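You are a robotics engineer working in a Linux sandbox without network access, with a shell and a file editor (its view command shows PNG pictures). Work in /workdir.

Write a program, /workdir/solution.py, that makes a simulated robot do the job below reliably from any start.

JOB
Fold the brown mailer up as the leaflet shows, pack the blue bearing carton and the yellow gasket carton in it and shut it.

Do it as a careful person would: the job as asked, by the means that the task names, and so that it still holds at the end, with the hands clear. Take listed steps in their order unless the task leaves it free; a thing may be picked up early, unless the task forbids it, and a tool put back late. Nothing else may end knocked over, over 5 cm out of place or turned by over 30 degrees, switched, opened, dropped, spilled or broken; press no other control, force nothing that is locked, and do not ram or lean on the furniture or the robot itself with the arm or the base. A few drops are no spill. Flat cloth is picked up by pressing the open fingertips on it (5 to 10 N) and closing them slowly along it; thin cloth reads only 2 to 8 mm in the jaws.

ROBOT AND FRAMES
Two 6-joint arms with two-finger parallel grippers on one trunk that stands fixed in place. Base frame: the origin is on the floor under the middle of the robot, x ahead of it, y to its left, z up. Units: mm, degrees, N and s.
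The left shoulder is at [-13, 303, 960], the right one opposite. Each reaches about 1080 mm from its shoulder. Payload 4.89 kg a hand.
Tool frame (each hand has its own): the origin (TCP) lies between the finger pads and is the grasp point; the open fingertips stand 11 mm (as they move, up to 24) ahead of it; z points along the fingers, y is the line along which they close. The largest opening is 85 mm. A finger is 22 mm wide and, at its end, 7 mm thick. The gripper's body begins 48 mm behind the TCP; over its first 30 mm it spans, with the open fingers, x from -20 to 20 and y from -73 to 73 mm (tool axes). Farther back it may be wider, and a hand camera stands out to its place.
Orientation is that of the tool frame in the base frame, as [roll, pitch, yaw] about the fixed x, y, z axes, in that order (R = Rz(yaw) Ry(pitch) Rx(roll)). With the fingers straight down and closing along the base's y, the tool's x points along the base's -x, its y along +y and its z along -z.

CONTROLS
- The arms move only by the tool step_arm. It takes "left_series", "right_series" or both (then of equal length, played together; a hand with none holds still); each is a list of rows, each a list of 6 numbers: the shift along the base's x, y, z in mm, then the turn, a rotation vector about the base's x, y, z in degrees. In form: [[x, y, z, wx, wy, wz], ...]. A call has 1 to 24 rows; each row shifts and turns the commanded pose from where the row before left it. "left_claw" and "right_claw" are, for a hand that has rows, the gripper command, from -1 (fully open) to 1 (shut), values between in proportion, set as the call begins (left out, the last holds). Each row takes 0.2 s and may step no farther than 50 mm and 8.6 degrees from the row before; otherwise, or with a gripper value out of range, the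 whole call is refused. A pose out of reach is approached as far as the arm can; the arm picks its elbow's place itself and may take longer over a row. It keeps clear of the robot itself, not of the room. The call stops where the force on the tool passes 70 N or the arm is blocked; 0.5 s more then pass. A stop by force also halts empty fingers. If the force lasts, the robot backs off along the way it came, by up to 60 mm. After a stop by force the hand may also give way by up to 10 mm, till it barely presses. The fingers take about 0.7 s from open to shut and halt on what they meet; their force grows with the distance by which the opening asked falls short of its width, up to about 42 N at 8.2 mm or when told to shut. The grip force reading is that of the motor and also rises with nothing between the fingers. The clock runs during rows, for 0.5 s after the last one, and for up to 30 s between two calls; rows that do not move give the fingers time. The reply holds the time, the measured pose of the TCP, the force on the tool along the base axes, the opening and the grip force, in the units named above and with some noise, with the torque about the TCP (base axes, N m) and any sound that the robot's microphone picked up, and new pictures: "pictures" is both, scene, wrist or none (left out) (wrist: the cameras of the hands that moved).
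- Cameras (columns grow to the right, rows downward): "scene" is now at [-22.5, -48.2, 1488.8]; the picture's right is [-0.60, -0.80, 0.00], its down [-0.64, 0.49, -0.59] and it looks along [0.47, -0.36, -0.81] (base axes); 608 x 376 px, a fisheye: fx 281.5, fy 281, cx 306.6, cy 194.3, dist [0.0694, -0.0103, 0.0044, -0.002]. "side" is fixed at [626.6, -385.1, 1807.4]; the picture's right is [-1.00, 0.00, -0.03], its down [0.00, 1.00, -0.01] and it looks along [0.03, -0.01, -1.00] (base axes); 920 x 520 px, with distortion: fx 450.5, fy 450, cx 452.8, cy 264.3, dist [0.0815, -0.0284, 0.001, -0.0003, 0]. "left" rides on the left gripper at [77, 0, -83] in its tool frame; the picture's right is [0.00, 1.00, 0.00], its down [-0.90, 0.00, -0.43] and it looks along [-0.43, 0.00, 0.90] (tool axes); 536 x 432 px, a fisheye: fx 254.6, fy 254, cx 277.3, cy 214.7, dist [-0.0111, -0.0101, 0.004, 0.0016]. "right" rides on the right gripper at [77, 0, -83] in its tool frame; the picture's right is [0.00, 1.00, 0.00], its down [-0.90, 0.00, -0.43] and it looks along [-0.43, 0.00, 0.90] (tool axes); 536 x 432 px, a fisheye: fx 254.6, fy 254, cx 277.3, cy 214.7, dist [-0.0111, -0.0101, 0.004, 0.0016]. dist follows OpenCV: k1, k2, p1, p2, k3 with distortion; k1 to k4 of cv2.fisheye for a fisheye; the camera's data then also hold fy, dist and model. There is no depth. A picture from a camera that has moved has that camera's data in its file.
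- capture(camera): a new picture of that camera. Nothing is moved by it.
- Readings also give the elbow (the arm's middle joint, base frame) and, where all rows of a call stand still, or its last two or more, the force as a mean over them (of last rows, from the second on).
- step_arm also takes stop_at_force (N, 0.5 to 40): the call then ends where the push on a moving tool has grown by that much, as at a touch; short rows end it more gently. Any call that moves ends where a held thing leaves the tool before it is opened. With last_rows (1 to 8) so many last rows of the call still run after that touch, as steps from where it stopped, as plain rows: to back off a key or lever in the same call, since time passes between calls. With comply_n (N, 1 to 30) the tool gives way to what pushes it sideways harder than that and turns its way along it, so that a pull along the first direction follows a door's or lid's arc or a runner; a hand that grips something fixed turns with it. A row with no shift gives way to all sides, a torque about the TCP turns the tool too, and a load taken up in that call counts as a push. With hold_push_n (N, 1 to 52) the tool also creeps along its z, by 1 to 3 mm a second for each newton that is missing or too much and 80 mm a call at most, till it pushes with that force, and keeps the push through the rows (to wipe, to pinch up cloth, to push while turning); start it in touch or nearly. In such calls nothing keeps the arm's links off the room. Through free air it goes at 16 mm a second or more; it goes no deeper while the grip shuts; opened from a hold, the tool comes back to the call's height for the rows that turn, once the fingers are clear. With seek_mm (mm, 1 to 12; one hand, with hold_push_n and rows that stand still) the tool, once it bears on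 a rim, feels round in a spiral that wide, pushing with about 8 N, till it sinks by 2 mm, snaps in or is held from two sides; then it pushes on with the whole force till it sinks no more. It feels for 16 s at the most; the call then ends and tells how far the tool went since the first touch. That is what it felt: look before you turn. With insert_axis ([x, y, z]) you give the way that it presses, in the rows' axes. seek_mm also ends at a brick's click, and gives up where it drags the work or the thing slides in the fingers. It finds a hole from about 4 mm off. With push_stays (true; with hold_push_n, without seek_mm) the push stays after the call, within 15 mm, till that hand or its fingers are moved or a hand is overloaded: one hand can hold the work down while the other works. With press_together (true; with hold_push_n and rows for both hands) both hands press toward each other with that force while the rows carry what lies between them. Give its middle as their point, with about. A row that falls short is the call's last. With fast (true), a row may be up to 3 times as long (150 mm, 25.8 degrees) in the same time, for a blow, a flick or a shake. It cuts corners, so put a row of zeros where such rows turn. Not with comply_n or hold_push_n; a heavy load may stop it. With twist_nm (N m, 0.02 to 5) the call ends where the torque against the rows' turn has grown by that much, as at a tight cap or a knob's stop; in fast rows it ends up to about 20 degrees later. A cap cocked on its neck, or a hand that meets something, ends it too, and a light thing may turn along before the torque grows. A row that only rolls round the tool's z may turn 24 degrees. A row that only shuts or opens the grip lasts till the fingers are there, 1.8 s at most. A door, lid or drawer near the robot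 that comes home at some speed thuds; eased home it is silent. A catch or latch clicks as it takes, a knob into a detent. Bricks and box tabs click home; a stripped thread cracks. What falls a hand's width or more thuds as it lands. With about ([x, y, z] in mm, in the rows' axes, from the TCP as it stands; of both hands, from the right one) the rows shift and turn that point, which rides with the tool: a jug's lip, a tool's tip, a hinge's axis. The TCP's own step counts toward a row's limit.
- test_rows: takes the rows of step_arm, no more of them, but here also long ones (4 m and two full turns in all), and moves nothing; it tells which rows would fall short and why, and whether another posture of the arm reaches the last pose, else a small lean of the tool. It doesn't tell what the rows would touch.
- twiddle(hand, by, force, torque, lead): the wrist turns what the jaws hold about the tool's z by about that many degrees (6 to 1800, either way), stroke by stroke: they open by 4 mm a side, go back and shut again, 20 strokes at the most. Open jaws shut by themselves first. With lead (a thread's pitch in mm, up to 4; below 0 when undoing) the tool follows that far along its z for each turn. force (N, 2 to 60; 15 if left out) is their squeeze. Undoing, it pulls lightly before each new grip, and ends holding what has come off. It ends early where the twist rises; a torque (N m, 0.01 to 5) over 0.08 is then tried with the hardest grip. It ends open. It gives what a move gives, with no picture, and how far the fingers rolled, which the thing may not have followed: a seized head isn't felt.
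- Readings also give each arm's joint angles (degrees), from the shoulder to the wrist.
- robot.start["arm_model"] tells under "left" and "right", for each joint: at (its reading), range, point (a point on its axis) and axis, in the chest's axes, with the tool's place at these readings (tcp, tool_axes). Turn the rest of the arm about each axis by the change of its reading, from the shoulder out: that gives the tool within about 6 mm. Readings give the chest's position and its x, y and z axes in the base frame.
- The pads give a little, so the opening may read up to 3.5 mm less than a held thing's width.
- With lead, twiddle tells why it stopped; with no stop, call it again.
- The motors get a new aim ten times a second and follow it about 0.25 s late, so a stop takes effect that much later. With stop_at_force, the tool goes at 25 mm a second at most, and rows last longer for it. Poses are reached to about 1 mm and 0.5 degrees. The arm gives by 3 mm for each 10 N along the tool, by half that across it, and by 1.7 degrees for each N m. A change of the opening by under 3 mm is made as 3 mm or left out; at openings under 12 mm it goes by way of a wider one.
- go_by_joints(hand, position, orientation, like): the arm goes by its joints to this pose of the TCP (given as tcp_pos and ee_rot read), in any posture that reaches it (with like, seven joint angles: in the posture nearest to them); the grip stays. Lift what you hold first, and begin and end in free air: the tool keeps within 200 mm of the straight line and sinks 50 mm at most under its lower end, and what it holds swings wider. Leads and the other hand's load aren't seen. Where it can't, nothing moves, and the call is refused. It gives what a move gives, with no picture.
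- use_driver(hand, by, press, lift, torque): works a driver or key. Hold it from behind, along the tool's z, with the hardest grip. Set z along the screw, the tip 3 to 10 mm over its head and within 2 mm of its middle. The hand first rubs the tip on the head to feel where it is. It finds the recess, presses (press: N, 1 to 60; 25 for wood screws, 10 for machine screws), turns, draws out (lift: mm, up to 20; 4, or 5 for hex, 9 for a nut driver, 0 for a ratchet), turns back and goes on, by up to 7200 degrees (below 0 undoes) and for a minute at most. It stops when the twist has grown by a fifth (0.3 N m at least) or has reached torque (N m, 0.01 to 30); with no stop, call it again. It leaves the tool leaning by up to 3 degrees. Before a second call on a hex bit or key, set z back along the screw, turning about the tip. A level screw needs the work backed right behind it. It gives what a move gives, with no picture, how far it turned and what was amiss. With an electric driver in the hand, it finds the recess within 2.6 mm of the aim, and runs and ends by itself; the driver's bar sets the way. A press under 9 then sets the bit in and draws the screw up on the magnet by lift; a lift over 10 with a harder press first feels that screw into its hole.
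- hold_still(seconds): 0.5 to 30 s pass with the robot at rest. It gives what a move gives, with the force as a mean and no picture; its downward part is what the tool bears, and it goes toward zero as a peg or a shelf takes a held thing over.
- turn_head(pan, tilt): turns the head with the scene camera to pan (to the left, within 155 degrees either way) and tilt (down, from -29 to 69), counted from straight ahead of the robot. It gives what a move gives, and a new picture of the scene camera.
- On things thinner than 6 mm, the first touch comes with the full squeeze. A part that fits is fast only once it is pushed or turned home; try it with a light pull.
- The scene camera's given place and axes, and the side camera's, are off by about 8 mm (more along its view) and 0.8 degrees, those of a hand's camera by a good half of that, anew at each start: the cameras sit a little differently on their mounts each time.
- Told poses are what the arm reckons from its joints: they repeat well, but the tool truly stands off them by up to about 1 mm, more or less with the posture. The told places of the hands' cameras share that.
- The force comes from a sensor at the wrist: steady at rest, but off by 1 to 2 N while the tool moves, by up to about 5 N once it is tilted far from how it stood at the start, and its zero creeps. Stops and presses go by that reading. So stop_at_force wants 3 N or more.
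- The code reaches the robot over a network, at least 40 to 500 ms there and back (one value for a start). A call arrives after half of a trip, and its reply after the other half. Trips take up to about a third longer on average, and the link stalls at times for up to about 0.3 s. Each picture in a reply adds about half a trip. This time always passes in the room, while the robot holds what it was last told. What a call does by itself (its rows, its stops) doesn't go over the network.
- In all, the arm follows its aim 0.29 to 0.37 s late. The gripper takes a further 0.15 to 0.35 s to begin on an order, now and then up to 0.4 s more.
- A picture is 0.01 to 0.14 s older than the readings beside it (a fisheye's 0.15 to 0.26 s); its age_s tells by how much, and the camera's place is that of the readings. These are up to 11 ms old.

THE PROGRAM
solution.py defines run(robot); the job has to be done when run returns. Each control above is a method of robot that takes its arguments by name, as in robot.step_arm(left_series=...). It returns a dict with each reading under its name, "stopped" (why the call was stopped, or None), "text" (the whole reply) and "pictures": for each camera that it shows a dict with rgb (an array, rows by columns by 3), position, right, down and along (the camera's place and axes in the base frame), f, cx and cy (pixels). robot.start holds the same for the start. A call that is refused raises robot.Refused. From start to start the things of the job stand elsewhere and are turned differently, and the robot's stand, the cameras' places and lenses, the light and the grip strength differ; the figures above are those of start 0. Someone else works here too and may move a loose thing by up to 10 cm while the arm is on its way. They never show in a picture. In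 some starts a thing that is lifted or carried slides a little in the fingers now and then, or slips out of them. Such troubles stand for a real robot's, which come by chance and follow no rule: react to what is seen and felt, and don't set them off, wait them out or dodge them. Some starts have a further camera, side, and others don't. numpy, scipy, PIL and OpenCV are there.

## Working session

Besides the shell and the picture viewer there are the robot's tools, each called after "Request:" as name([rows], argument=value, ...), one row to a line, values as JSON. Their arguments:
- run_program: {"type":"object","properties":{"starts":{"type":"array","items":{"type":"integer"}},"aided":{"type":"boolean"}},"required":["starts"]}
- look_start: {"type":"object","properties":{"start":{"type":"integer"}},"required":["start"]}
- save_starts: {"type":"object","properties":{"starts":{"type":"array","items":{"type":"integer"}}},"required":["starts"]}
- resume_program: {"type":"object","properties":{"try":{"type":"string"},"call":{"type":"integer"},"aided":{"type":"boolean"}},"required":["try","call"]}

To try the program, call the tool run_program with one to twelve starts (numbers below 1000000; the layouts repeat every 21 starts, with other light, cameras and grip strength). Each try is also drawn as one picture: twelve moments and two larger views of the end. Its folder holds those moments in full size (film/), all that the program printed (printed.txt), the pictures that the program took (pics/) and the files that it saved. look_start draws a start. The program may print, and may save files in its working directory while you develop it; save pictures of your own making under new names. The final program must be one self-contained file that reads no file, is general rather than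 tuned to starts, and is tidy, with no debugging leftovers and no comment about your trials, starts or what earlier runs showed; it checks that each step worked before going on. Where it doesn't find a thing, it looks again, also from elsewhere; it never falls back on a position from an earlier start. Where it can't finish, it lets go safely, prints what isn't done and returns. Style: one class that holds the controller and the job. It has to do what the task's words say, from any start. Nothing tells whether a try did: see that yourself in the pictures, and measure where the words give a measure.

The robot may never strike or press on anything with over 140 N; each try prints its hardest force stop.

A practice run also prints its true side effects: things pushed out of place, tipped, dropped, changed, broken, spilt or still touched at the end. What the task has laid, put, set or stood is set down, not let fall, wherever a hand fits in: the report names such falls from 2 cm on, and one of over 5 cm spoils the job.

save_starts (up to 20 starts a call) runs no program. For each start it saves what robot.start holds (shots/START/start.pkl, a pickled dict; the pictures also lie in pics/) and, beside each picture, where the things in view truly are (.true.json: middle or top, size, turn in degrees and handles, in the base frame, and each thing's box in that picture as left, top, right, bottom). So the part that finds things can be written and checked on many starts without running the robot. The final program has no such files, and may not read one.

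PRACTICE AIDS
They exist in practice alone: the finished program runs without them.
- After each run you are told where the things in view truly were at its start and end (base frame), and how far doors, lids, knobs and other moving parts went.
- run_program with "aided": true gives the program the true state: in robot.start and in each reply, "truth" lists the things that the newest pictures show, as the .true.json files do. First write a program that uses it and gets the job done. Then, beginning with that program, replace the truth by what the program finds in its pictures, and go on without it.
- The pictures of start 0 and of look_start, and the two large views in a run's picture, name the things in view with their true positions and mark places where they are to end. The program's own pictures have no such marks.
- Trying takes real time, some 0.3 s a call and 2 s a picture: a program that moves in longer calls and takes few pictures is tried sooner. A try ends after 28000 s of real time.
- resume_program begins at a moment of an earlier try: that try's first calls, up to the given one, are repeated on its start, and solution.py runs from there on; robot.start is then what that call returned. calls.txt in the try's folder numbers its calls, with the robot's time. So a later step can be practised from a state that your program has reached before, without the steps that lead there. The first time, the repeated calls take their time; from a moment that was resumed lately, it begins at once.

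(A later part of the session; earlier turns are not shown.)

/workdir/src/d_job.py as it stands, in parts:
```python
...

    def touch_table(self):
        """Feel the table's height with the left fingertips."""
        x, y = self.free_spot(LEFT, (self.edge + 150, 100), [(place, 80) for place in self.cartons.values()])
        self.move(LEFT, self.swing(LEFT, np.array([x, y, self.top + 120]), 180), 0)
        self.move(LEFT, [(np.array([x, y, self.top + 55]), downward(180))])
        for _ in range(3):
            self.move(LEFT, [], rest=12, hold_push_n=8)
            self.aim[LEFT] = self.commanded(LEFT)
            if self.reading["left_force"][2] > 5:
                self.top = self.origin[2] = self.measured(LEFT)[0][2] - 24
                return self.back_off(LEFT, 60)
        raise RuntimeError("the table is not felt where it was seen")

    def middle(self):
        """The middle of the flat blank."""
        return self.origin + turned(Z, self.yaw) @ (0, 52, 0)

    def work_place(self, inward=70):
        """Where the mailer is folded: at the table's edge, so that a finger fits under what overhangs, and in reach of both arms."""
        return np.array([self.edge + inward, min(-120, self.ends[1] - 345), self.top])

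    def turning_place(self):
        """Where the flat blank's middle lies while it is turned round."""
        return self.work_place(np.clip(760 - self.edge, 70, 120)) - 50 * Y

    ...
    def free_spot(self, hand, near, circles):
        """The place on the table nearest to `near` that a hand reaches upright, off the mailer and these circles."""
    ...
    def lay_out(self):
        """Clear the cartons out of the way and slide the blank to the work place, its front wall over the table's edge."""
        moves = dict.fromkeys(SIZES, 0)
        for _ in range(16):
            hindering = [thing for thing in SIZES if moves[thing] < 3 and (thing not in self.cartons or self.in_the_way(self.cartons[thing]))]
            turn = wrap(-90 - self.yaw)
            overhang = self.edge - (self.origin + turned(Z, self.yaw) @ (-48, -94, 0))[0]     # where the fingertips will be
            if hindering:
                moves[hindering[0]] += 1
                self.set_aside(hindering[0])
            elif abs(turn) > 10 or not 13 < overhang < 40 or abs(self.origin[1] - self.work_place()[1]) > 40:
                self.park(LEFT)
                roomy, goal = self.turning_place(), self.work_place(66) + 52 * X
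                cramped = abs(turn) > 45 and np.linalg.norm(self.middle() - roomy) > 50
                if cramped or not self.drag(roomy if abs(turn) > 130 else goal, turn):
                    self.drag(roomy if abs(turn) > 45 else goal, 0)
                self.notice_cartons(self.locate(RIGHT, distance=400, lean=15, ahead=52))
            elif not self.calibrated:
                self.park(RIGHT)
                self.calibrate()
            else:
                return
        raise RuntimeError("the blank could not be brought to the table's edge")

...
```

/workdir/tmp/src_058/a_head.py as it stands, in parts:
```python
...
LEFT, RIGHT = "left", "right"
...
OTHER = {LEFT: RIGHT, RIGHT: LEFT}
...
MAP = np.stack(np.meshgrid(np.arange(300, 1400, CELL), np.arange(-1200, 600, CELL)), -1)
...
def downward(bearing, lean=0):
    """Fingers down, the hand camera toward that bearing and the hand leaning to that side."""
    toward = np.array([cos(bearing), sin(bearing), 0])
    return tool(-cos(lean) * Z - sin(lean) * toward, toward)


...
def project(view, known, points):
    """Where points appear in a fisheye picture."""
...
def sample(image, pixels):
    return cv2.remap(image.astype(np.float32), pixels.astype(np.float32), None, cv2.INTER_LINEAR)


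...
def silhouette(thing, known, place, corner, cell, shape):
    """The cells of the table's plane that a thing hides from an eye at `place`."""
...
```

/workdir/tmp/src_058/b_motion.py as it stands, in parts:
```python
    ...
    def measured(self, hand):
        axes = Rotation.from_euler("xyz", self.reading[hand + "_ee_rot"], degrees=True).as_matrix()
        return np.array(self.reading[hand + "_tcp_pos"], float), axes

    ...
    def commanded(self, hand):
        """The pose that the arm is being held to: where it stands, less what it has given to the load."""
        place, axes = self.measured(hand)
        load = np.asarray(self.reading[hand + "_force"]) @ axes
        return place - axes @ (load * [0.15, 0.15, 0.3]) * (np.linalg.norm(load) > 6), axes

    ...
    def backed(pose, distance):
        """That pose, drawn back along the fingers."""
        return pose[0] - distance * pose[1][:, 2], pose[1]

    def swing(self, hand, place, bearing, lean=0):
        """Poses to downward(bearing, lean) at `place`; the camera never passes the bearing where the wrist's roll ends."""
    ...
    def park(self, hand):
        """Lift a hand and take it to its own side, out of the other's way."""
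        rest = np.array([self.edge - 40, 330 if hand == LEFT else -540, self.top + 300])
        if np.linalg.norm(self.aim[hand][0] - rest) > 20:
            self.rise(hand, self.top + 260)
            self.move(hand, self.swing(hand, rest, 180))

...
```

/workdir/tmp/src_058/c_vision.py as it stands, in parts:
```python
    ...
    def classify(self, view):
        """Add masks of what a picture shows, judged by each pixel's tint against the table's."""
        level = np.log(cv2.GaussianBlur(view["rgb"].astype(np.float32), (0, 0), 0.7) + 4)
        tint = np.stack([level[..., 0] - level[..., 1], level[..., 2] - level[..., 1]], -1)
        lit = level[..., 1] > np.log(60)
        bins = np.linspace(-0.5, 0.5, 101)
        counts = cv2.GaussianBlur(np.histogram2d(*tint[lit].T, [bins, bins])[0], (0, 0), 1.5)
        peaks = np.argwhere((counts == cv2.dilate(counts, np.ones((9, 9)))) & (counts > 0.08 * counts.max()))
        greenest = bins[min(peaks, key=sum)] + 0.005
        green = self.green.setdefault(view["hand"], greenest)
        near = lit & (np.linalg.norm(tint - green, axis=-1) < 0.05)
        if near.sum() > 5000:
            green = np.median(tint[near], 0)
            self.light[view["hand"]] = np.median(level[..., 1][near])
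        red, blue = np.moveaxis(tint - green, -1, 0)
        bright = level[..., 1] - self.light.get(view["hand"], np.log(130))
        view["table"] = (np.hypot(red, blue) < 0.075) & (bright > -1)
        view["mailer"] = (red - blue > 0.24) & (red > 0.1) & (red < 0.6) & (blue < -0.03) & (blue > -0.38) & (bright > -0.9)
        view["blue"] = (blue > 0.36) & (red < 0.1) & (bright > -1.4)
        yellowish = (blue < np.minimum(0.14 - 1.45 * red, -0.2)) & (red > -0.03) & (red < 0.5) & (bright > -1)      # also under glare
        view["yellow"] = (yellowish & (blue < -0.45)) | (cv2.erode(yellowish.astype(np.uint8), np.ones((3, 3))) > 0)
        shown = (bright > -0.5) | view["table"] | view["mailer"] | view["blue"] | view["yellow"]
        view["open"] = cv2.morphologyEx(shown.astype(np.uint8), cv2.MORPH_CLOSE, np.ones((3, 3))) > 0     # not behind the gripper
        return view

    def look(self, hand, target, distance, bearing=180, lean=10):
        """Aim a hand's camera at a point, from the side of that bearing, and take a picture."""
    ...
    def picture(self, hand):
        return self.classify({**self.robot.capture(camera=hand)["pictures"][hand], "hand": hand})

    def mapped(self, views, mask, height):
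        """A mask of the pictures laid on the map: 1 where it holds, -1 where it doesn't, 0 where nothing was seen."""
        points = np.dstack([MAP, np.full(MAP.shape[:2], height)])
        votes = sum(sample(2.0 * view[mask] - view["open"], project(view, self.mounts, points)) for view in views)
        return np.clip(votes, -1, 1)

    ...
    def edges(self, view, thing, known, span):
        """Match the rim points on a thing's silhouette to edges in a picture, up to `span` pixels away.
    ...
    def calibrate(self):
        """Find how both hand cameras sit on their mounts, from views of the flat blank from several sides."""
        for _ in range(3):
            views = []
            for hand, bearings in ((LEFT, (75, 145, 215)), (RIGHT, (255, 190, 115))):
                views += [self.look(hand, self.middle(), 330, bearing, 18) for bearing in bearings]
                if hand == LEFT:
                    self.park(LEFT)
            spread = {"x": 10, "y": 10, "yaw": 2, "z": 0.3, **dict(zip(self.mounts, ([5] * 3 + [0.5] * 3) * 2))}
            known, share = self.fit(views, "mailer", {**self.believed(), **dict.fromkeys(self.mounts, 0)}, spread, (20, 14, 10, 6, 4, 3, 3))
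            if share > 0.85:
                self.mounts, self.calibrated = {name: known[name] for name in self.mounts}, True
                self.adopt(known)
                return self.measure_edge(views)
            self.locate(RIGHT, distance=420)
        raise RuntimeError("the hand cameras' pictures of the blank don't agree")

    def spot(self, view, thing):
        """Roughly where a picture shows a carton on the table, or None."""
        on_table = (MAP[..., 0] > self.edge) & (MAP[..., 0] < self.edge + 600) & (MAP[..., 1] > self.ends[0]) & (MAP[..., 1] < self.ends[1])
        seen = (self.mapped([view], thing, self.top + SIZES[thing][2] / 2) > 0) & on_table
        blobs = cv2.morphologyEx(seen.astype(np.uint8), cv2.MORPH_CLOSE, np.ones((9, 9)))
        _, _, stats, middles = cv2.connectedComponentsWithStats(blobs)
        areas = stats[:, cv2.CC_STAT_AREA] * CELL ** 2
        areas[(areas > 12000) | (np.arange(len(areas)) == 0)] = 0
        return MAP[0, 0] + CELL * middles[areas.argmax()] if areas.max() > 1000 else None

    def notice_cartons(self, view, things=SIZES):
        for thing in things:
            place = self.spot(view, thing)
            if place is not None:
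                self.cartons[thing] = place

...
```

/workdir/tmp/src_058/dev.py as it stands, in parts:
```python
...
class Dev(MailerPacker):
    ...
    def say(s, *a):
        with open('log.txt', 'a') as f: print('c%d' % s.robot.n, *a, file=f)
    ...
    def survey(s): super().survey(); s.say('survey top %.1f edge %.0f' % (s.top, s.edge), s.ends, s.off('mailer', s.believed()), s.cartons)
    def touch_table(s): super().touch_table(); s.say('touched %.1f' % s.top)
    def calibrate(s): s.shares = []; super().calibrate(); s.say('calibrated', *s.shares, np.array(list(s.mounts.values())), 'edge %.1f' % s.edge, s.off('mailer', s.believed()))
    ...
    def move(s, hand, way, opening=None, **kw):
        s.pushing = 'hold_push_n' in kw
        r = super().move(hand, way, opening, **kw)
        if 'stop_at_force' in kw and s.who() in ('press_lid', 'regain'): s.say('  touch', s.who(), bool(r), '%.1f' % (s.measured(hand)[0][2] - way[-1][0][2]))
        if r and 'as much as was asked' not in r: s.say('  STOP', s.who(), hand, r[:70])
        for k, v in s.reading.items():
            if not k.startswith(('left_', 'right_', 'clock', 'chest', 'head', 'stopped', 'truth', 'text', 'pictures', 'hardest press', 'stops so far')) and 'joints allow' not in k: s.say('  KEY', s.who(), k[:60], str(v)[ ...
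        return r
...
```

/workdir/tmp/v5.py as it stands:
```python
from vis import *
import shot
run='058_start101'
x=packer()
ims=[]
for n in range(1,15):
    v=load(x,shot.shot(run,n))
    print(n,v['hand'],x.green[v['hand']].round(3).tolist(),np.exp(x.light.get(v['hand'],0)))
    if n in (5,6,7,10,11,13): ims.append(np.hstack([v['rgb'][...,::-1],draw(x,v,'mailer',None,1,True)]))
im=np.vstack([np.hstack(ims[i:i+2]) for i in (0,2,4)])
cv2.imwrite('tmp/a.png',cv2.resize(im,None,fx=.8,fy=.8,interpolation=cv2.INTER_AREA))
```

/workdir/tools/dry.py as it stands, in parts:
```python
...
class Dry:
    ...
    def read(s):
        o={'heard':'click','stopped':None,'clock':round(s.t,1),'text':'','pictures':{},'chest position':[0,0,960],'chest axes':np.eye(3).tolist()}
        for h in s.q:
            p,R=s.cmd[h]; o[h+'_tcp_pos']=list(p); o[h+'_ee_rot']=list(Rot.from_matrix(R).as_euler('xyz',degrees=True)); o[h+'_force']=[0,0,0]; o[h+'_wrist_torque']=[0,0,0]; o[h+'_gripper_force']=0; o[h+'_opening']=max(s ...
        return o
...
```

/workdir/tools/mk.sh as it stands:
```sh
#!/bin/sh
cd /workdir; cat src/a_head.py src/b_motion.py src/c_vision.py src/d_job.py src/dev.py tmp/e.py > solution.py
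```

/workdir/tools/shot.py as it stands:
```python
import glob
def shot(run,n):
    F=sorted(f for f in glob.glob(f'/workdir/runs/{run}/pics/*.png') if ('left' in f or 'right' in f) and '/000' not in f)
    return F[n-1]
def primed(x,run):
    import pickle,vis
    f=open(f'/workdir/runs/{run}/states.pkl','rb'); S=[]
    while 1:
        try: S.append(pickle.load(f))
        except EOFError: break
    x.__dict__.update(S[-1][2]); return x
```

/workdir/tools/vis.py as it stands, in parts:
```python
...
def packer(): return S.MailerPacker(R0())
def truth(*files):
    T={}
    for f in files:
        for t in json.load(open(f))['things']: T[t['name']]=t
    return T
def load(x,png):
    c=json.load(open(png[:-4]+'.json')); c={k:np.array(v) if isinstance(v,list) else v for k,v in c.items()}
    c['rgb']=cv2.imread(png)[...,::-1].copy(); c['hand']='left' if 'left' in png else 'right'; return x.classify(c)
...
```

View /workdir/tmp/a.png

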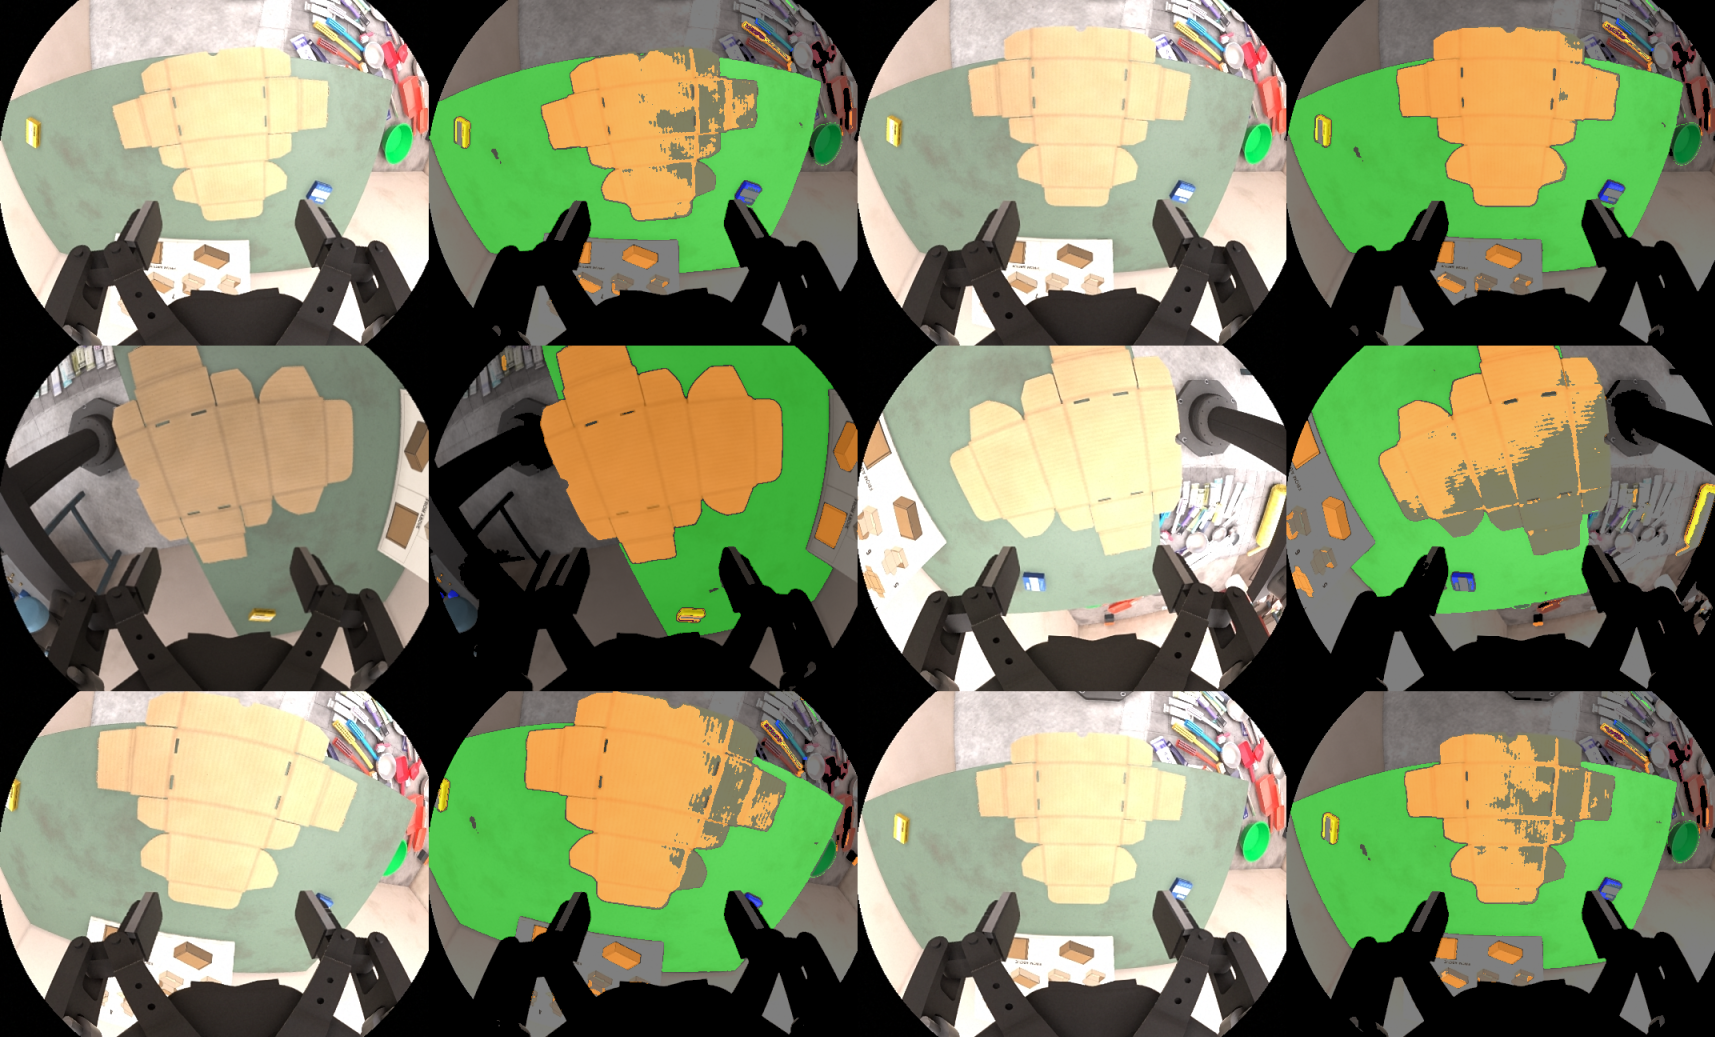

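```bash
cd /workdir && export PYTHONPATH=tools:$PYTHONPATH && cat > tmp/v6.py <<'E'
from vis import *
import shot,os
run='058_start101'
x=packer()
for n in range(1,15):
    v=load(x,shot.shot(run,n))
    if n==10:
        for name,(c,r) in dict(m1=(330,230),m2=(380,150),m3=(230,150),m4=(330,270),m5=(390,220),table=(200,280),floor=(470,200),floor2=(420,300),leaf=(60,270),wall=(350,335),wall2=(50,130)).items():
            p=v['rgb'][r-2:r+3,c-2:c+3].reshape(-1,3).mean(0); l=np.log(p+4); print(name,p,np.round(np.array([l[0]-l[1],l[2]-l[1]])-x.green['right'],2).tolist())
# exposure per start
out=[]
for d in sorted(glob.glob('shots/*'),key=lambda d:int(d.split('/')[-1]))+sorted(glob.glob('runs/05[0138]_*')):
    x=packer()
    for h in('left','right'):
        f=d+f'/pics/000_{h}.png'
        if os.path.exists(f):
            v=load(x,f); out.append((np.exp(x.light.get(h,0)),d,h,x.green[h].round(2).tolist()))
out.sort(key=lambda o:o[0])
print(np.array([o[0] for o in out]).round()); print(out[-8:]); print(out[:6])
E
python3 tmp/v6.py
```

```text
m1 [254.3 250.6 197.1] [0.11, -0.1]
m2 [254.9 254.5 197.2] [0.1, -0.12]
m3 [253.4 233.2 179. ] [0.18, -0.12]
m4 [198.8 218.4 193.3] [0.0, 0.02]
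m5 [199.2 188.  188.2] [0.15, 0.14]
table [82.4 77.6 70. ] [0.15, 0.04]
floor [238.2 237.1 236.4] [0.1, 0.13]
floor2 [57.9 50.7 46.5] [0.22, 0.06]
leaf [252.6 232.3 204.8] [0.18, 0.01]
wall [229.8 205.5 195. ] [0.2, 0.08]
wall2 [155.1 164.9 145. ] [0.04, 0.01]
[109. 109. 117. 119. 120. 120. 122. 123. 123. 123. 124. 124. 124. 124. 125. 125. 125. 126. 127. 127. 127. 127. 127. 128. 128. 128. 128. 129. 129. 129. 130. 131. 131. 131. 131. 131. 131. 131. 131.
 132. 133. 133. 133. 134. 134. 134. 134. 134. 134. 134. 134. 136. 137. 137. 137. 137. 137. 137. 137. 137. 137. 137. 138. 138. 138. 138. 139. 139. 139. 139. 139. 139. 140. 140. 140. 141. 141. 142.
 142. 143. 143. 143. 143. 143. 143. 143. 143. 143. 143. 143. 143. 143. 144. 144. 144. 144. 144. 144. 144. 145. 145. 146. 146. 147. 147. 148. 148. 148. 148. 148. 149. 150. 151. 151. 151. 151. 152.
 152. 152. 152. 152. 152. 152. 153. 153. 153. 154. 157. 158. 158. 158. 162. 162. 162. 163. 163. 163. 163. 163. 163. 163. 164. 167. 167. 167. 169. 169. 169. 170. 170. 170. 255.]
[(np.float32(167.41492), 'runs/051_start2', 'left', [-0.12, -0.14]), (np.float32(168.93898), 'shots/35', 'left', [-0.14, -0.12]), (np.float32(168.93898), 'runs/053_start35', 'left', [-0.14, -0.12]), (np.float32(169.12363), 'shots/33', 'left', [-0.15, -0.12]), (np.float32(169.78743), 'shots/36', 'left', [-0.12, -0.14]), (np.float32(169.87262), 'shots/9', 'right', [-0.14, -0.06]), (np.float32(169.87262), 'runs/051_start9', 'right', [-0.14, -0.06]), (np.float32(254.52974), 'runs/058_start101', 'right', [0.02, -0.26])]
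[(np.float32(108.911644), 'shots/18', 'right', [-0.08, -0.15]), (np.float32(108.911644), 'runs/053_start18', 'right', [-0.08, -0.15]), (np.float32(116.87172), 'shots/25', 'left', [-0.08, -0.18]), (np.float32(119.19169), 'shots/39', 'left', [-0.2, -0.08]), (np.float32(120.011795), 'shots/3', 'right', [-0.2, -0.08]), (np.float32(120.011795), 'runs/050_start3', 'right', [-0.2, -0.08])]
```

Request:
save_starts(starts=[200,201,202,203,204,205,206,207,208,209,210,211,212,213,214,215,216,217,218,219])

```text
shots/200: start.pkl, pics/000_scene.true.json, pics/000_right.true.json, pics/000_left.true.json, pics/000_side.true.json
shots/201: start.pkl, pics/000_scene.true.json, pics/000_right.true.json, pics/000_left.true.json, pics/000_side.true.json
shots/202: start.pkl, pics/000_scene.true.json, pics/000_right.true.json, pics/000_left.true.json, pics/000_side.true.json
shots/203: start.pkl, pics/000_scene.true.json, pics/000_right.true.json, pics/000_left.true.json, pics/000_side.true.json
shots/204: start.pkl, pics/000_scene.true.json, pics/000_right.true.json, pics/000_left.true.json, pics/000_side.true.json
shots/205: start.pkl, pics/000_scene.true.json, pics/000_right.true.json, pics/000_left.true.json, pics/000_side.true.json
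shots/206: start.pkl, pics/000_scene.true.json, pics/000_right.true.json, pics/000_left.true.json, pics/000_side.true.json
shots/207: start.pkl, pics/000_scene.true.json, pics/000_right.true.json, pics/000_left.true.json, pics/000_side.true.json
shots/208: start.pkl, pics/000_scene.true.json, pics/000_right.true.json, pics/000_left.true.json, pics/000_side.true.json
shots/209: start.pkl, pics/000_scene.true.json, pics/000_right.true.json, pics/000_left.true.json, pics/000_side.true.json
shots/210: start.pkl, pics/000_scene.true.json, pics/000_right.true.json, pics/000_left.true.json, pics/000_side.true.json
shots/211: start.pkl, pics/000_scene.true.json, pics/000_right.true.json, pics/000_left.true.json, pics/000_side.true.json
shots/212: start.pkl, pics/000_scene.true.json, pics/000_right.true.json, pics/000_left.true.json, pics/000_side.true.json
shots/213: start.pkl, pics/000_scene.true.json, pics/000_right.true.json, pics/000_left.true.json, pics/000_side.true.json
shots/214: start.pkl, pics/000_scene.true.json, pics/000_right.true.json, pics/000_left.true.json, pics/000_side.true.json
shots/215: start.pkl, pics/000_scene.true.json, pics/000_right.true.json, pics/000_left.true.json, pics/000_side.true.json
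shots/216: start.pkl, pics/000_scene.true.json, pics/000_right.true.json, pics/000_left.true.json, pics/000_side.true.json
shots/217: start.pkl, pics/000_scene.true.json, pics/000_right.true.json, pics/000_left.true.json, pics/000_side.true.json
shots/218: start.pkl, pics/000_scene.true.json, pics/000_right.true.json, pics/000_left.true.json, pics/000_side.true.json
shots/219: start.pkl, pics/000_scene.true.json, pics/000_right.true.json, pics/000_left.true.json, pics/000_side.true.json
```

Request:
save_starts(starts=[220,221,222,223,224,225,226,227,228,229,230,231,232,233,234,235,236,237,238,239])

```text
shots/220: start.pkl, pics/000_scene.true.json, pics/000_right.true.json, pics/000_left.true.json, pics/000_side.true.json
shots/221: start.pkl, pics/000_scene.true.json, pics/000_right.true.json, pics/000_left.true.json, pics/000_side.true.json
shots/222: start.pkl, pics/000_scene.true.json, pics/000_right.true.json, pics/000_left.true.json, pics/000_side.true.json
shots/223: start.pkl, pics/000_scene.true.json, pics/000_right.true.json, pics/000_left.true.json, pics/000_side.true.json
shots/224: start.pkl, pics/000_scene.true.json, pics/000_right.true.json, pics/000_left.true.json, pics/000_side.true.json
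shots/225: start.pkl, pics/000_scene.true.json, pics/000_right.true.json, pics/000_left.true.json, pics/000_side.true.json
shots/226: start.pkl, pics/000_scene.true.json, pics/000_right.true.json, pics/000_left.true.json, pics/000_side.true.json
shots/227: start.pkl, pics/000_scene.true.json, pics/000_right.true.json, pics/000_left.true.json, pics/000_side.true.json
shots/228: start.pkl, pics/000_scene.true.json, pics/000_right.true.json, pics/000_left.true.json, pics/000_side.true.json
shots/229: start.pkl, pics/000_scene.true.json, pics/000_right.true.json, pics/000_left.true.json, pics/000_side.true.json
shots/230: start.pkl, pics/000_scene.true.json, pics/000_right.true.json, pics/000_left.true.json, pics/000_side.true.json
shots/231: start.pkl, pics/000_scene.true.json, pics/000_right.true.json, pics/000_left.true.json, pics/000_side.true.json
shots/232: start.pkl, pics/000_scene.true.json, pics/000_right.true.json, pics/000_left.true.json, pics/000_side.true.json
shots/233: start.pkl, pics/000_scene.true.json, pics/000_right.true.json, pics/000_left.true.json, pics/000_side.true.json
shots/234: start.pkl, pics/000_scene.true.json, pics/000_right.true.json, pics/000_left.true.json, pics/000_side.true.json
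shots/235: start.pkl, pics/000_scene.true.json, pics/000_right.true.json, pics/000_left.true.json, pics/000_side.true.json
shots/236: start.pkl, pics/000_scene.true.json, pics/000_right.true.json, pics/000_left.true.json, pics/000_side.true.json
shots/237: start.pkl, pics/000_scene.true.json, pics/000_right.true.json, pics/000_left.true.json, pics/000_side.true.json
shots/238: start.pkl, pics/000_scene.true.json, pics/000_right.true.json, pics/000_left.true.json, pics/000_side.true.json
shots/239: start.pkl, pics/000_scene.true.json, pics/000_right.true.json, pics/000_left.true.json, pics/000_side.true.json
```

Request:
save_starts(starts=[240,241,242,243,244,245,246,247,248,249,250,251,252,253,254,255,256,257,258,259])

```text
shots/240: start.pkl, pics/000_scene.true.json, pics/000_right.true.json, pics/000_left.true.json, pics/000_side.true.json
shots/241: start.pkl, pics/000_scene.true.json, pics/000_right.true.json, pics/000_left.true.json, pics/000_side.true.json
shots/242: start.pkl, pics/000_scene.true.json, pics/000_right.true.json, pics/000_left.true.json, pics/000_side.true.json
shots/243: start.pkl, pics/000_scene.true.json, pics/000_right.true.json, pics/000_left.true.json, pics/000_side.true.json
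shots/244: start.pkl, pics/000_scene.true.json, pics/000_right.true.json, pics/000_left.true.json, pics/000_side.true.json
shots/245: start.pkl, pics/000_scene.true.json, pics/000_right.true.json, pics/000_left.true.json, pics/000_side.true.json
shots/246: start.pkl, pics/000_scene.true.json, pics/000_right.true.json, pics/000_left.true.json, pics/000_side.true.json
shots/247: start.pkl, pics/000_scene.true.json, pics/000_right.true.json, pics/000_left.true.json, pics/000_side.true.json
shots/248: start.pkl, pics/000_scene.true.json, pics/000_right.true.json, pics/000_left.true.json, pics/000_side.true.json
shots/249: start.pkl, pics/000_scene.true.json, pics/000_right.true.json, pics/000_left.true.json, pics/000_side.true.json
shots/250: start.pkl, pics/000_scene.true.json, pics/000_right.true.json, pics/000_left.true.json, pics/000_side.true.json
shots/251: start.pkl, pics/000_scene.true.json, pics/000_right.true.json, pics/000_left.true.json, pics/000_side.true.json
shots/252: start.pkl, pics/000_scene.true.json, pics/000_right.true.json, pics/000_left.true.json, pics/000_side.true.json
shots/253: start.pkl, pics/000_scene.true.json, pics/000_right.true.json, pics/000_left.true.json, pics/000_side.true.json
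shots/254: start.pkl, pics/000_scene.true.json, pics/000_right.true.json, pics/000_left.true.json, pics/000_side.true.json
shots/255: start.pkl, pics/000_scene.true.json, pics/000_right.true.json, pics/000_left.true.json, pics/000_side.true.json
shots/256: start.pkl, pics/000_scene.true.json, pics/000_right.true.json, pics/000_left.true.json, pics/000_side.true.json
shots/257: start.pkl, pics/000_scene.true.json, pics/000_right.true.json, pics/000_left.true.json, pics/000_side.true.json
shots/258: start.pkl, pics/000_scene.true.json, pics/000_right.true.json, pics/000_left.true.json, pics/000_side.true.json
shots/259: start.pkl, pics/000_scene.true.json, pics/000_right.true.json, pics/000_left.true.json, pics/000_side.true.json
```

Request:
save_starts(starts=[260,261,262,263,264,265,266,267,268,269,270,271,272,273,274,275,276,277,278,279])

```text
shots/260: start.pkl, pics/000_scene.true.json, pics/000_right.true.json, pics/000_left.true.json, pics/000_side.true.json
shots/261: start.pkl, pics/000_scene.true.json, pics/000_right.true.json, pics/000_left.true.json, pics/000_side.true.json
shots/262: start.pkl, pics/000_scene.true.json, pics/000_right.true.json, pics/000_left.true.json, pics/000_side.true.json
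shots/263: start.pkl, pics/000_scene.true.json, pics/000_right.true.json, pics/000_left.true.json, pics/000_side.true.json
shots/264: start.pkl, pics/000_scene.true.json, pics/000_right.true.json, pics/000_left.true.json, pics/000_side.true.json
shots/265: start.pkl, pics/000_scene.true.json, pics/000_right.true.json, pics/000_left.true.json, pics/000_side.true.json
shots/266: start.pkl, pics/000_scene.true.json, pics/000_right.true.json, pics/000_left.true.json, pics/000_side.true.json
shots/267: start.pkl, pics/000_scene.true.json, pics/000_right.true.json, pics/000_left.true.json, pics/000_side.true.json
shots/268: start.pkl, pics/000_scene.true.json, pics/000_right.true.json, pics/000_left.true.json, pics/000_side.true.json
shots/269: start.pkl, pics/000_scene.true.json, pics/000_right.true.json, pics/000_left.true.json, pics/000_side.true.json
shots/270: start.pkl, pics/000_scene.true.json, pics/000_right.true.json, pics/000_left.true.json, pics/000_side.true.json
shots/271: start.pkl, pics/000_scene.true.json, pics/000_right.true.json, pics/000_left.true.json, pics/000_side.true.json
shots/272: start.pkl, pics/000_scene.true.json, pics/000_right.true.json, pics/000_left.true.json, pics/000_side.true.json
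shots/273: start.pkl, pics/000_scene.true.json, pics/000_right.true.json, pics/000_left.true.json, pics/000_side.true.json
shots/274: start.pkl, pics/000_scene.true.json, pics/000_right.true.json, pics/000_left.true.json, pics/000_side.true.json
shots/275: start.pkl, pics/000_scene.true.json, pics/000_right.true.json, pics/000_left.true.json, pics/000_side.true.json
shots/276: start.pkl, pics/000_scene.true.json, pics/000_right.true.json, pics/000_left.true.json, pics/000_side.true.json
shots/277: start.pkl, pics/000_scene.true.json, pics/000_right.true.json, pics/000_left.true.json, pics/000_side.true.json
shots/278: start.pkl, pics/000_scene.true.json, pics/000_right.true.json, pics/000_left.true.json, pics/000_side.true.json
shots/279: start.pkl, pics/000_scene.true.json, pics/000_right.true.json, pics/000_left.true.json, pics/000_side.true.json
```

Request:
save_starts(starts=[280,281,282,283,284,285,286,287,288,289,290,291,292,293,294,295,296,297,298,299])

```text
shots/280: start.pkl, pics/000_scene.true.json, pics/000_right.true.json, pics/000_left.true.json, pics/000_side.true.json
shots/281: start.pkl, pics/000_scene.true.json, pics/000_right.true.json, pics/000_left.true.json, pics/000_side.true.json
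shots/282: start.pkl, pics/000_scene.true.json, pics/000_right.true.json, pics/000_left.true.json, pics/000_side.true.json
shots/283: start.pkl, pics/000_scene.true.json, pics/000_right.true.json, pics/000_left.true.json, pics/000_side.true.json
shots/284: start.pkl, pics/000_scene.true.json, pics/000_right.true.json, pics/000_left.true.json, pics/000_side.true.json
shots/285: start.pkl, pics/000_scene.true.json, pics/000_right.true.json, pics/000_left.true.json, pics/000_side.true.json
shots/286: start.pkl, pics/000_scene.true.json, pics/000_right.true.json, pics/000_left.true.json, pics/000_side.true.json
shots/287: start.pkl, pics/000_scene.true.json, pics/000_right.true.json, pics/000_left.true.json, pics/000_side.true.json
shots/288: start.pkl, pics/000_scene.true.json, pics/000_right.true.json, pics/000_left.true.json, pics/000_side.true.json
shots/289: start.pkl, pics/000_scene.true.json, pics/000_right.true.json, pics/000_left.true.json, pics/000_side.true.json
shots/290: start.pkl, pics/000_scene.true.json, pics/000_right.true.json, pics/000_left.true.json, pics/000_side.true.json
shots/291: start.pkl, pics/000_scene.true.json, pics/000_right.true.json, pics/000_left.true.json, pics/000_side.true.json
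shots/292: start.pkl, pics/000_scene.true.json, pics/000_right.true.json, pics/000_left.true.json, pics/000_side.true.json
shots/293: start.pkl, pics/000_scene.true.json, pics/000_right.true.json, pics/000_left.true.json, pics/000_side.true.json
shots/294: start.pkl, pics/000_scene.true.json, pics/000_right.true.json, pics/000_left.true.json, pics/000_side.true.json
shots/295: start.pkl, pics/000_scene.true.json, pics/000_right.true.json, pics/000_left.true.json, pics/000_side.true.json
shots/296: start.pkl, pics/000_scene.true.json, pics/000_right.true.json, pics/000_left.true.json, pics/000_side.true.json
shots/297: start.pkl, pics/000_scene.true.json, pics/000_right.true.json, pics/000_left.true.json, pics/000_side.true.json
shots/298: start.pkl, pics/000_scene.true.json, pics/000_right.true.json, pics/000_left.true.json, pics/000_side.true.json
shots/299: start.pkl, pics/000_scene.true.json, pics/000_right.true.json, pics/000_left.true.json, pics/000_side.true.json
```

```bash
cd /workdir && export PYTHONPATH=tools:$PYTHONPATH; cat > tmp/v7.py <<'E'
from vis import *
import os
# measure table and board colours with the true places
rows=[]
for d in sorted(glob.glob('shots/*'),key=lambda d:int(d.split('/')[-1]))+['runs/058_start101']:
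    k=int(d.split('/')[-1].split('start')[-1]); T=truth(*glob.glob(f'shots/{k%21}/pics/*.true.json')) if 'runs' in d else truth(*glob.glob(d+'/pics/*.true.json'))
    m=T['brown mailer']; E=json.load(open('tmp/edges.json'))[str(k%21)]
    known={'x':m['centre'][0],'y':m['centre'][1],'z':740,'yaw':m['yaw']}
    for h in('left','right'):
        x=packer(); v=load(x,d+f'/pics/000_{h}.png')
        sil=S.silhouette('mailer',known,v['position'],S.MAP[0,0],4,S.MAP.shape[:2])
        px=S.project(v,x.mounts,np.dstack([S.MAP,np.full(S.MAP.shape[:2],740.)]))
        rgb=S.sample(v['rgb'],px); ok=(rgb.min(-1)>60)&(np.linalg.norm(px-[v['cx'],v['cy']],axis=-1)<230)
        b=rgb[ok&(cv2.erode(sil,np.ones((9,9)))>0)]
        t=rgb[ok&(cv2.dilate(sil,np.ones((11,11)))==0)&(S.MAP[...,0]>E[0]+30)&(S.MAP[...,0]<E[0]+380)&(S.MAP[...,1]>E[1]+30)&(S.MAP[...,1]<E[2]-30)]
        if len(b)>200 and len(t)>200: rows.append((k,h[0],np.median(t,0),np.median(b,0),np.percentile(b,95,0),(b[:,0]>249).mean()))
rows.sort(key=lambda r:r[2][1])
print(len(rows),np.percentile([r[2][1] for r in rows],[0,2,10,25,50,75,90,98,100]))
for r in rows[:5]+rows[-14:]: print(r[0],r[1],r[2],r[3],r[4],'%.2f'%r[5])
L=lambda p:np.array([np.log(p[0]+4)-np.log(p[1]+4),np.log(p[2]+4)-np.log(p[1]+4)])
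g=np.array([L(r[2]) for r in rows]); dd=np.array([L(r[3])-L(r[2]) for r in rows])
np.set_printoptions(precision=3)
print('green',np.percentile(g,[0,2,50,98,100],0).T); print('board',np.percentile(dd,[0,2,50,98,100],0).T)
o=np.argsort(dd[:,0]-dd[:,1]); print([(rows[i][0],rows[i][1],dd[i].round(2).tolist()) for i in o[:8]])
o=np.argsort(-dd[:,1]); print([(rows[i][0],rows[i][1],dd[i].round(2).tolist()) for i in o[:6]])
print('clipped',[(r[0],r[1],round(float(r[5]),2)) for r in sorted(rows,key=lambda r:-r[5])[:12]])
E
python3 tmp/v7.py
```

```text
268 [105.3 109.9 118.6 126.6 135.3 144.  153.2 165.2 202.5]
18 r [ 96.6 105.3  89. ] [182.5 145.2 107. ] [190.6 151.9 113. ] 0.00
258 r [ 92.  105.4  88.4] [166.  138.8 100.6] [175.  146.6 107.6] 0.00
235 l [ 91.2 106.   92.5] [159.7 133.7 101.7] [165.4 138.4 106.3] 0.00
249 l [ 94.5 107.5  88.8] [167.2 138.2  98. ] [173.9 143.9 103.3] 0.00
210 r [ 90.1 107.7  92.3] [165.3 143.3 108. ] [171.5 150.  115.2] 0.00
16 l [145.  160.  136.5] [249.4 205.  153.2] [254.9 211.7 159.5] 0.52
211 l [137.7 160.2 139.5] [232.9 200.  152.4] [241.5 207.9 159.5] 0.00
31 l [140.  160.4 135. ] [251.1 210.9 156.5] [255.  218.1 162.7] 0.62
29 l [132.  160.6 150.5] [226.6 199.7 163.2] [233.  205.4 169. ] 0.00
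283 r [142.5 161.1 135.9] [253.2 212.  159.1] [255.  219.1 166.2] 0.76
274 r [143.8 163.6 137. ] [254.4 223.7 166.9] [255.  236.  177.3] 0.85
14 l [140.8 164.1 149.2] [240.6 205.1 163. ] [249.  212.4 169.5] 0.05
36 l [144.7 164.2 142.7] [243.3 202.6 153.9] [252.3 210.7 161.4] 0.17
9 r [143.2 165.7 154.4] [253.8 221.1 182.6] [255.  230.1 191.4] 0.82
33 l [141.8 166.  146.2] [240.7 205.7 158.9] [248.2 212.  164.7] 0.03
35 l [145.1 168.  149.1] [238.6 205.8 158.6] [249.8 216.1 167.4] 0.06
218 r [142.9 169.3 157.4] [254.4 230.  189.2] [255.  238.1 196.7] 0.85
101 r [168.  183.3 159.2] [254.6 250.  190.7] [255.  255.  198.7] 0.93
221 l [170.1 202.5 183.7] [254.8 248.3 198.1] [255.  254.  202.2] 1.00
green [[-0.23  -0.211 -0.137 -0.053 -0.003]
 [-0.221 -0.205 -0.138 -0.06  -0.045]]
board [[ 0.103  0.279  0.306  0.318  0.324]
 [-0.152 -0.144 -0.129 -0.112 -0.108]]
[(101, 'r', [0.10000000149011612, -0.12999999523162842]), (221, 'l', [0.20000000298023224, -0.12999999523162842]), (0, 'r', [0.23000000417232513, -0.11999999731779099]), (274, 'r', [0.25, -0.10999999940395355]), (218, 'r', [0.25999999046325684, -0.11999999731779099]), (36, 'r', [0.28999999165534973, -0.10999999940395355]), (9, 'r', [0.2800000011920929, -0.11999999731779099]), (201, 'r', [0.2800000011920929, -0.11999999731779099])]
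[(36, 'r', [0.28999999165534973, -0.10999999940395355]), (219, 'r', [0.30000001192092896, -0.10999999940395355]), (231, 'r', [0.30000001192092896, -0.10999999940395355]), (217, 'r', [0.30000001192092896, -0.10999999940395355]), (233, 'r', [0.30000001192092896, -0.10999999940395355]), (273, 'r', [0.30000001192092896, -0.10999999940395355])]
clipped [(221, 'l', 1.0), (101, 'r', 0.93), (274, 'r', 0.85), (218, 'r', 0.85), (0, 'r', 0.85), (9, 'r', 0.82), (283, 'r', 0.76), (31, 'l', 0.62), (251, 'r', 0.53), (16, 'l', 0.52), (37, 'l', 0.41), (283, 'l', 0.36)]
```

```bash
cd /workdir && export PYTHONPATH=tools:$PYTHONPATH && python3 - <<'E'
import re
p='src/c_vision.py'; s=open(p).read()
s=s.replace('''        level = np.log(cv2.GaussianBlur(view["rgb"].astype(np.float32), (0, 0), 0.7) + 4)
''','''        smooth = cv2.GaussianBlur(view["rgb"].astype(np.float32), (0, 0), 0.7)
        level, burnt = np.log(smooth + 4), smooth > 247     # an overexposed channel gives only a lower bound
''')
s=s.replace('''        lit = level[..., 1] > np.log(60)
''','''        lit = (smooth[..., 1] > 56) & ~burnt.any(-1)
''')
s=s.replace('''        view["mailer"] = (red - blue > 0.24) & (red > 0.1) & (red < 0.6) & (blue < -0.03) & (blue > -0.38) & (bright > -0.9)
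''','''        reddish = ((red - blue > 0.24) & (red > 0.1) & (red < 0.6)) | burnt[..., 0]
        warm = ((blue < -0.03) | (burnt[..., 1] & (smooth[..., 2] < 238))) & (blue > -0.38)
        view["mailer"] = reddish & warm & (bright > -0.9)
''')
s=s.replace('''        for _ in range(3):
            views = []
            for hand, bearings in ((LEFT, (75, 145, 215)), (RIGHT, (255, 190, 115))):
                views += [self.look(hand, self.middle(), 330, bearing, 18) for bearing in bearings]
                if hand == LEFT:
                    self.park(LEFT)
''','''        for enough in (0.85, 0.75, 0.65):
            views = []
            for hand, bearings in ((LEFT, (75, 145, 215)), (RIGHT, (255, 190, 115))):
                self.park(OTHER[hand])
                views += [self.look(hand, self.middle(), 330, bearing, 18) for bearing in bearings]
''')
s=s.replace("            if share > 0.85:\n                self.mounts,","            if share > enough:\n                self.mounts,")
s=s.replace('''    def spot(self, view, thing):
''','''    def bare(self, hand, place):
        """Whether the hand's camera shows nothing but the table round that place."""
        view = self.picture(hand)
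        self.notice_cartons(view)
        return self.mapped([view], "table", self.top)[np.linalg.norm(MAP - place, axis=-1) < 32].mean() > 0.7

    def spot(self, view, thing):
''')
open(p,'w').write(s)
p='src/d_job.py'; s=open(p).read()
a=s.index('    def touch_table(self):'); b=s.index('    def middle(self):')
s=s[:a]+'''    def touch_table(self):
        """Feel the table's height with the left fingertips, at a place that is seen bare before and after."""
        tried = []
        for _ in range(5):
            place = self.free_spot(LEFT, (self.edge + 150, 100), [(taken, 80) for taken in [*self.cartons.values(), *tried]])
            tried.append(place)
            hover = np.array([*place, self.top + 125]), downward(180)
            self.move(LEFT, self.swing(LEFT, hover[0], 180), 0, rest=3)
            if not self.bare(LEFT, place):
                continue
            self.move(LEFT, [self.backed(hover, -70)])
            for _ in range(3):
                self.move(LEFT, [], rest=12, hold_push_n=8)
                self.aim[LEFT] = self.commanded(LEFT)
                felt, height = self.reading["left_force"][2] > 5, self.measured(LEFT)[0][2] - 24
                if felt:
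                    break
            self.move(LEFT, [hover], rest=2)
            if felt and self.bare(LEFT, place):
                self.top = self.origin[2] = height
                return
        raise RuntimeError("the table is not felt where it was seen")

'''+s[b:]
s=s.replace('''                self.park(RIGHT)
                self.calibrate()
''','''                self.calibrate()
''')
open(p,'w').write(s)
p='src/dev.py'; s=open(p).read()
s=s.replace("    def touch_table(s):","""    def bare(s, hand, place):
        got = []; m = s.mapped
        s.mapped = lambda v, k, h: (got.append(m(v, k, h)), got[-1])[1]
        r = super().bare(hand, place); del s.mapped
        s.say('  bare', place, '%.2f' % got[-1][np.linalg.norm(MAP - place, axis=-1) < 32].mean(), 'ok' if r else 'KEY no', s.cartons); return r
    def touch_table(s):""")
open(p,'w').write(s)
E
sh tools/mk.sh; cat > tmp/v8.py <<'E'
from vis import *
import shot,sys
# masks under a synthetic gain, against the masks as they are
for run in sys.argv[1:]:
    F=sorted(f for f in glob.glob(f'/workdir/runs/{run}/pics/*.png') if ('left' in f or 'right' in f) and '/000' not in f)
    x=packer(); V=[load(x,f) for f in F]; base={h:np.median([np.median(v['rgb'][...,1][v['table']]) for v in V if v['hand']==h and v['table'].sum()>5000]) for h in('left','right')}
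    for goal in (95,185,205,225):
        y=packer(); R={k:[] for k in('mailer','table','blue','yellow','open')}
        for v in V:
            w=y.classify({**v,'rgb':np.clip(v['rgb']*(goal/base[v['hand']]),0,255).astype(np.uint8)})
            for k in R:
                if v[k].sum()>300: R[k].append(((v[k]&w[k]).sum()/v[k].sum(),(w[k]&~v[k]).sum()/v[k].sum()))
        print(run,goal,*['%s kept %.2f/%.2f extra %.2f'%(k,np.min(np.array(r)[:,0]),np.median(np.array(r)[:,0]),np.max(np.array(r)[:,1])) for k,r in R.items()])
E
python3 tmp/v8.py 058_start100 058_start104 058_start119; python3 tmp/v5.py >/dev/null
```

```text
058_start100 95 mailer kept 0.83/1.00 extra 0.03 table kept 1.00/1.00 extra 0.00 blue kept 0.96/0.99 extra 0.00 yellow kept 0.97/0.99 extra 0.01 open kept 1.00/1.00 extra 0.00
058_start100 185 mailer kept 0.81/0.99 extra 1.53 table kept 1.00/1.00 extra 0.00 blue kept 0.61/0.88 extra 0.02 yellow kept 0.04/0.68 extra 0.06 open kept 1.00/1.00 extra 0.00
058_start100 205 mailer kept 0.79/0.98 extra 6.40 table kept 0.93/1.00 extra 0.00 blue kept 0.39/0.78 extra 0.01 yellow kept 0.03/0.58 extra 0.94 open kept 1.00/1.00 extra 0.00
058_start100 225 mailer kept 0.61/0.96 extra 4.88 table kept 0.82/1.00 extra 0.00 blue kept 0.26/0.69 extra 0.01 yellow kept 0.02/0.49 extra 0.44 open kept 1.00/1.00 extra 0.00
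058_start104 95 mailer kept 0.98/1.00 extra 0.01 table kept 1.00/1.00 extra 0.00 blue kept 0.98/0.99 extra 0.00 yellow kept 0.98/0.99 extra 0.02 open kept 1.00/1.00 extra 0.00
058_start104 185 mailer kept 0.81/1.00 extra 0.10 table kept 1.00/1.00 extra 0.01 blue kept 0.52/0.80 extra 0.01 yellow kept 0.51/0.89 extra 0.05 open kept 1.00/1.00 extra 0.00
058_start104 205 mailer kept 0.63/0.99 extra 0.16 table kept 1.00/1.00 extra 0.00 blue kept 0.37/0.68 extra 0.01 yellow kept 0.08/0.70 extra 0.09 open kept 1.00/1.00 extra 0.00
058_start104 225 mailer kept 0.06/0.85 extra 0.25 table kept 0.87/1.00 extra 0.00 blue kept 0.11/0.53 extra 0.01 yellow kept 0.03/0.56 extra 0.28 open kept 1.00/1.00 extra 0.02
058_start119 95 mailer kept 0.99/1.00 extra 0.01 table kept 1.00/1.00 extra 0.00 blue kept 0.98/1.00 extra 0.01 yellow kept 0.99/1.00 extra 0.01 open kept 1.00/1.00 extra 0.00
058_start119 185 mailer kept 0.91/0.99 extra 0.73 table kept 1.00/1.00 extra 0.00 blue kept 0.21/0.74 extra 0.02 yellow kept 0.11/0.78 extra 1.59 open kept 1.00/1.00 extra 0.00
058_start119 205 mailer kept 0.61/0.99 extra 0.85 table kept 0.95/1.00 extra 0.00 blue kept 0.08/0.65 extra 0.01 yellow kept 0.04/0.60 extra 1.69 open kept 1.00/1.00 extra 0.01
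058_start119 225 mailer kept 0.15/0.91 extra 0.21 table kept 0.65/0.99 extra 0.00 blue kept 0.01/0.51 extra 0.02 yellow kept 0.03/0.53 extra 0.77 open kept 1.00/1.00 extra 0.02
```

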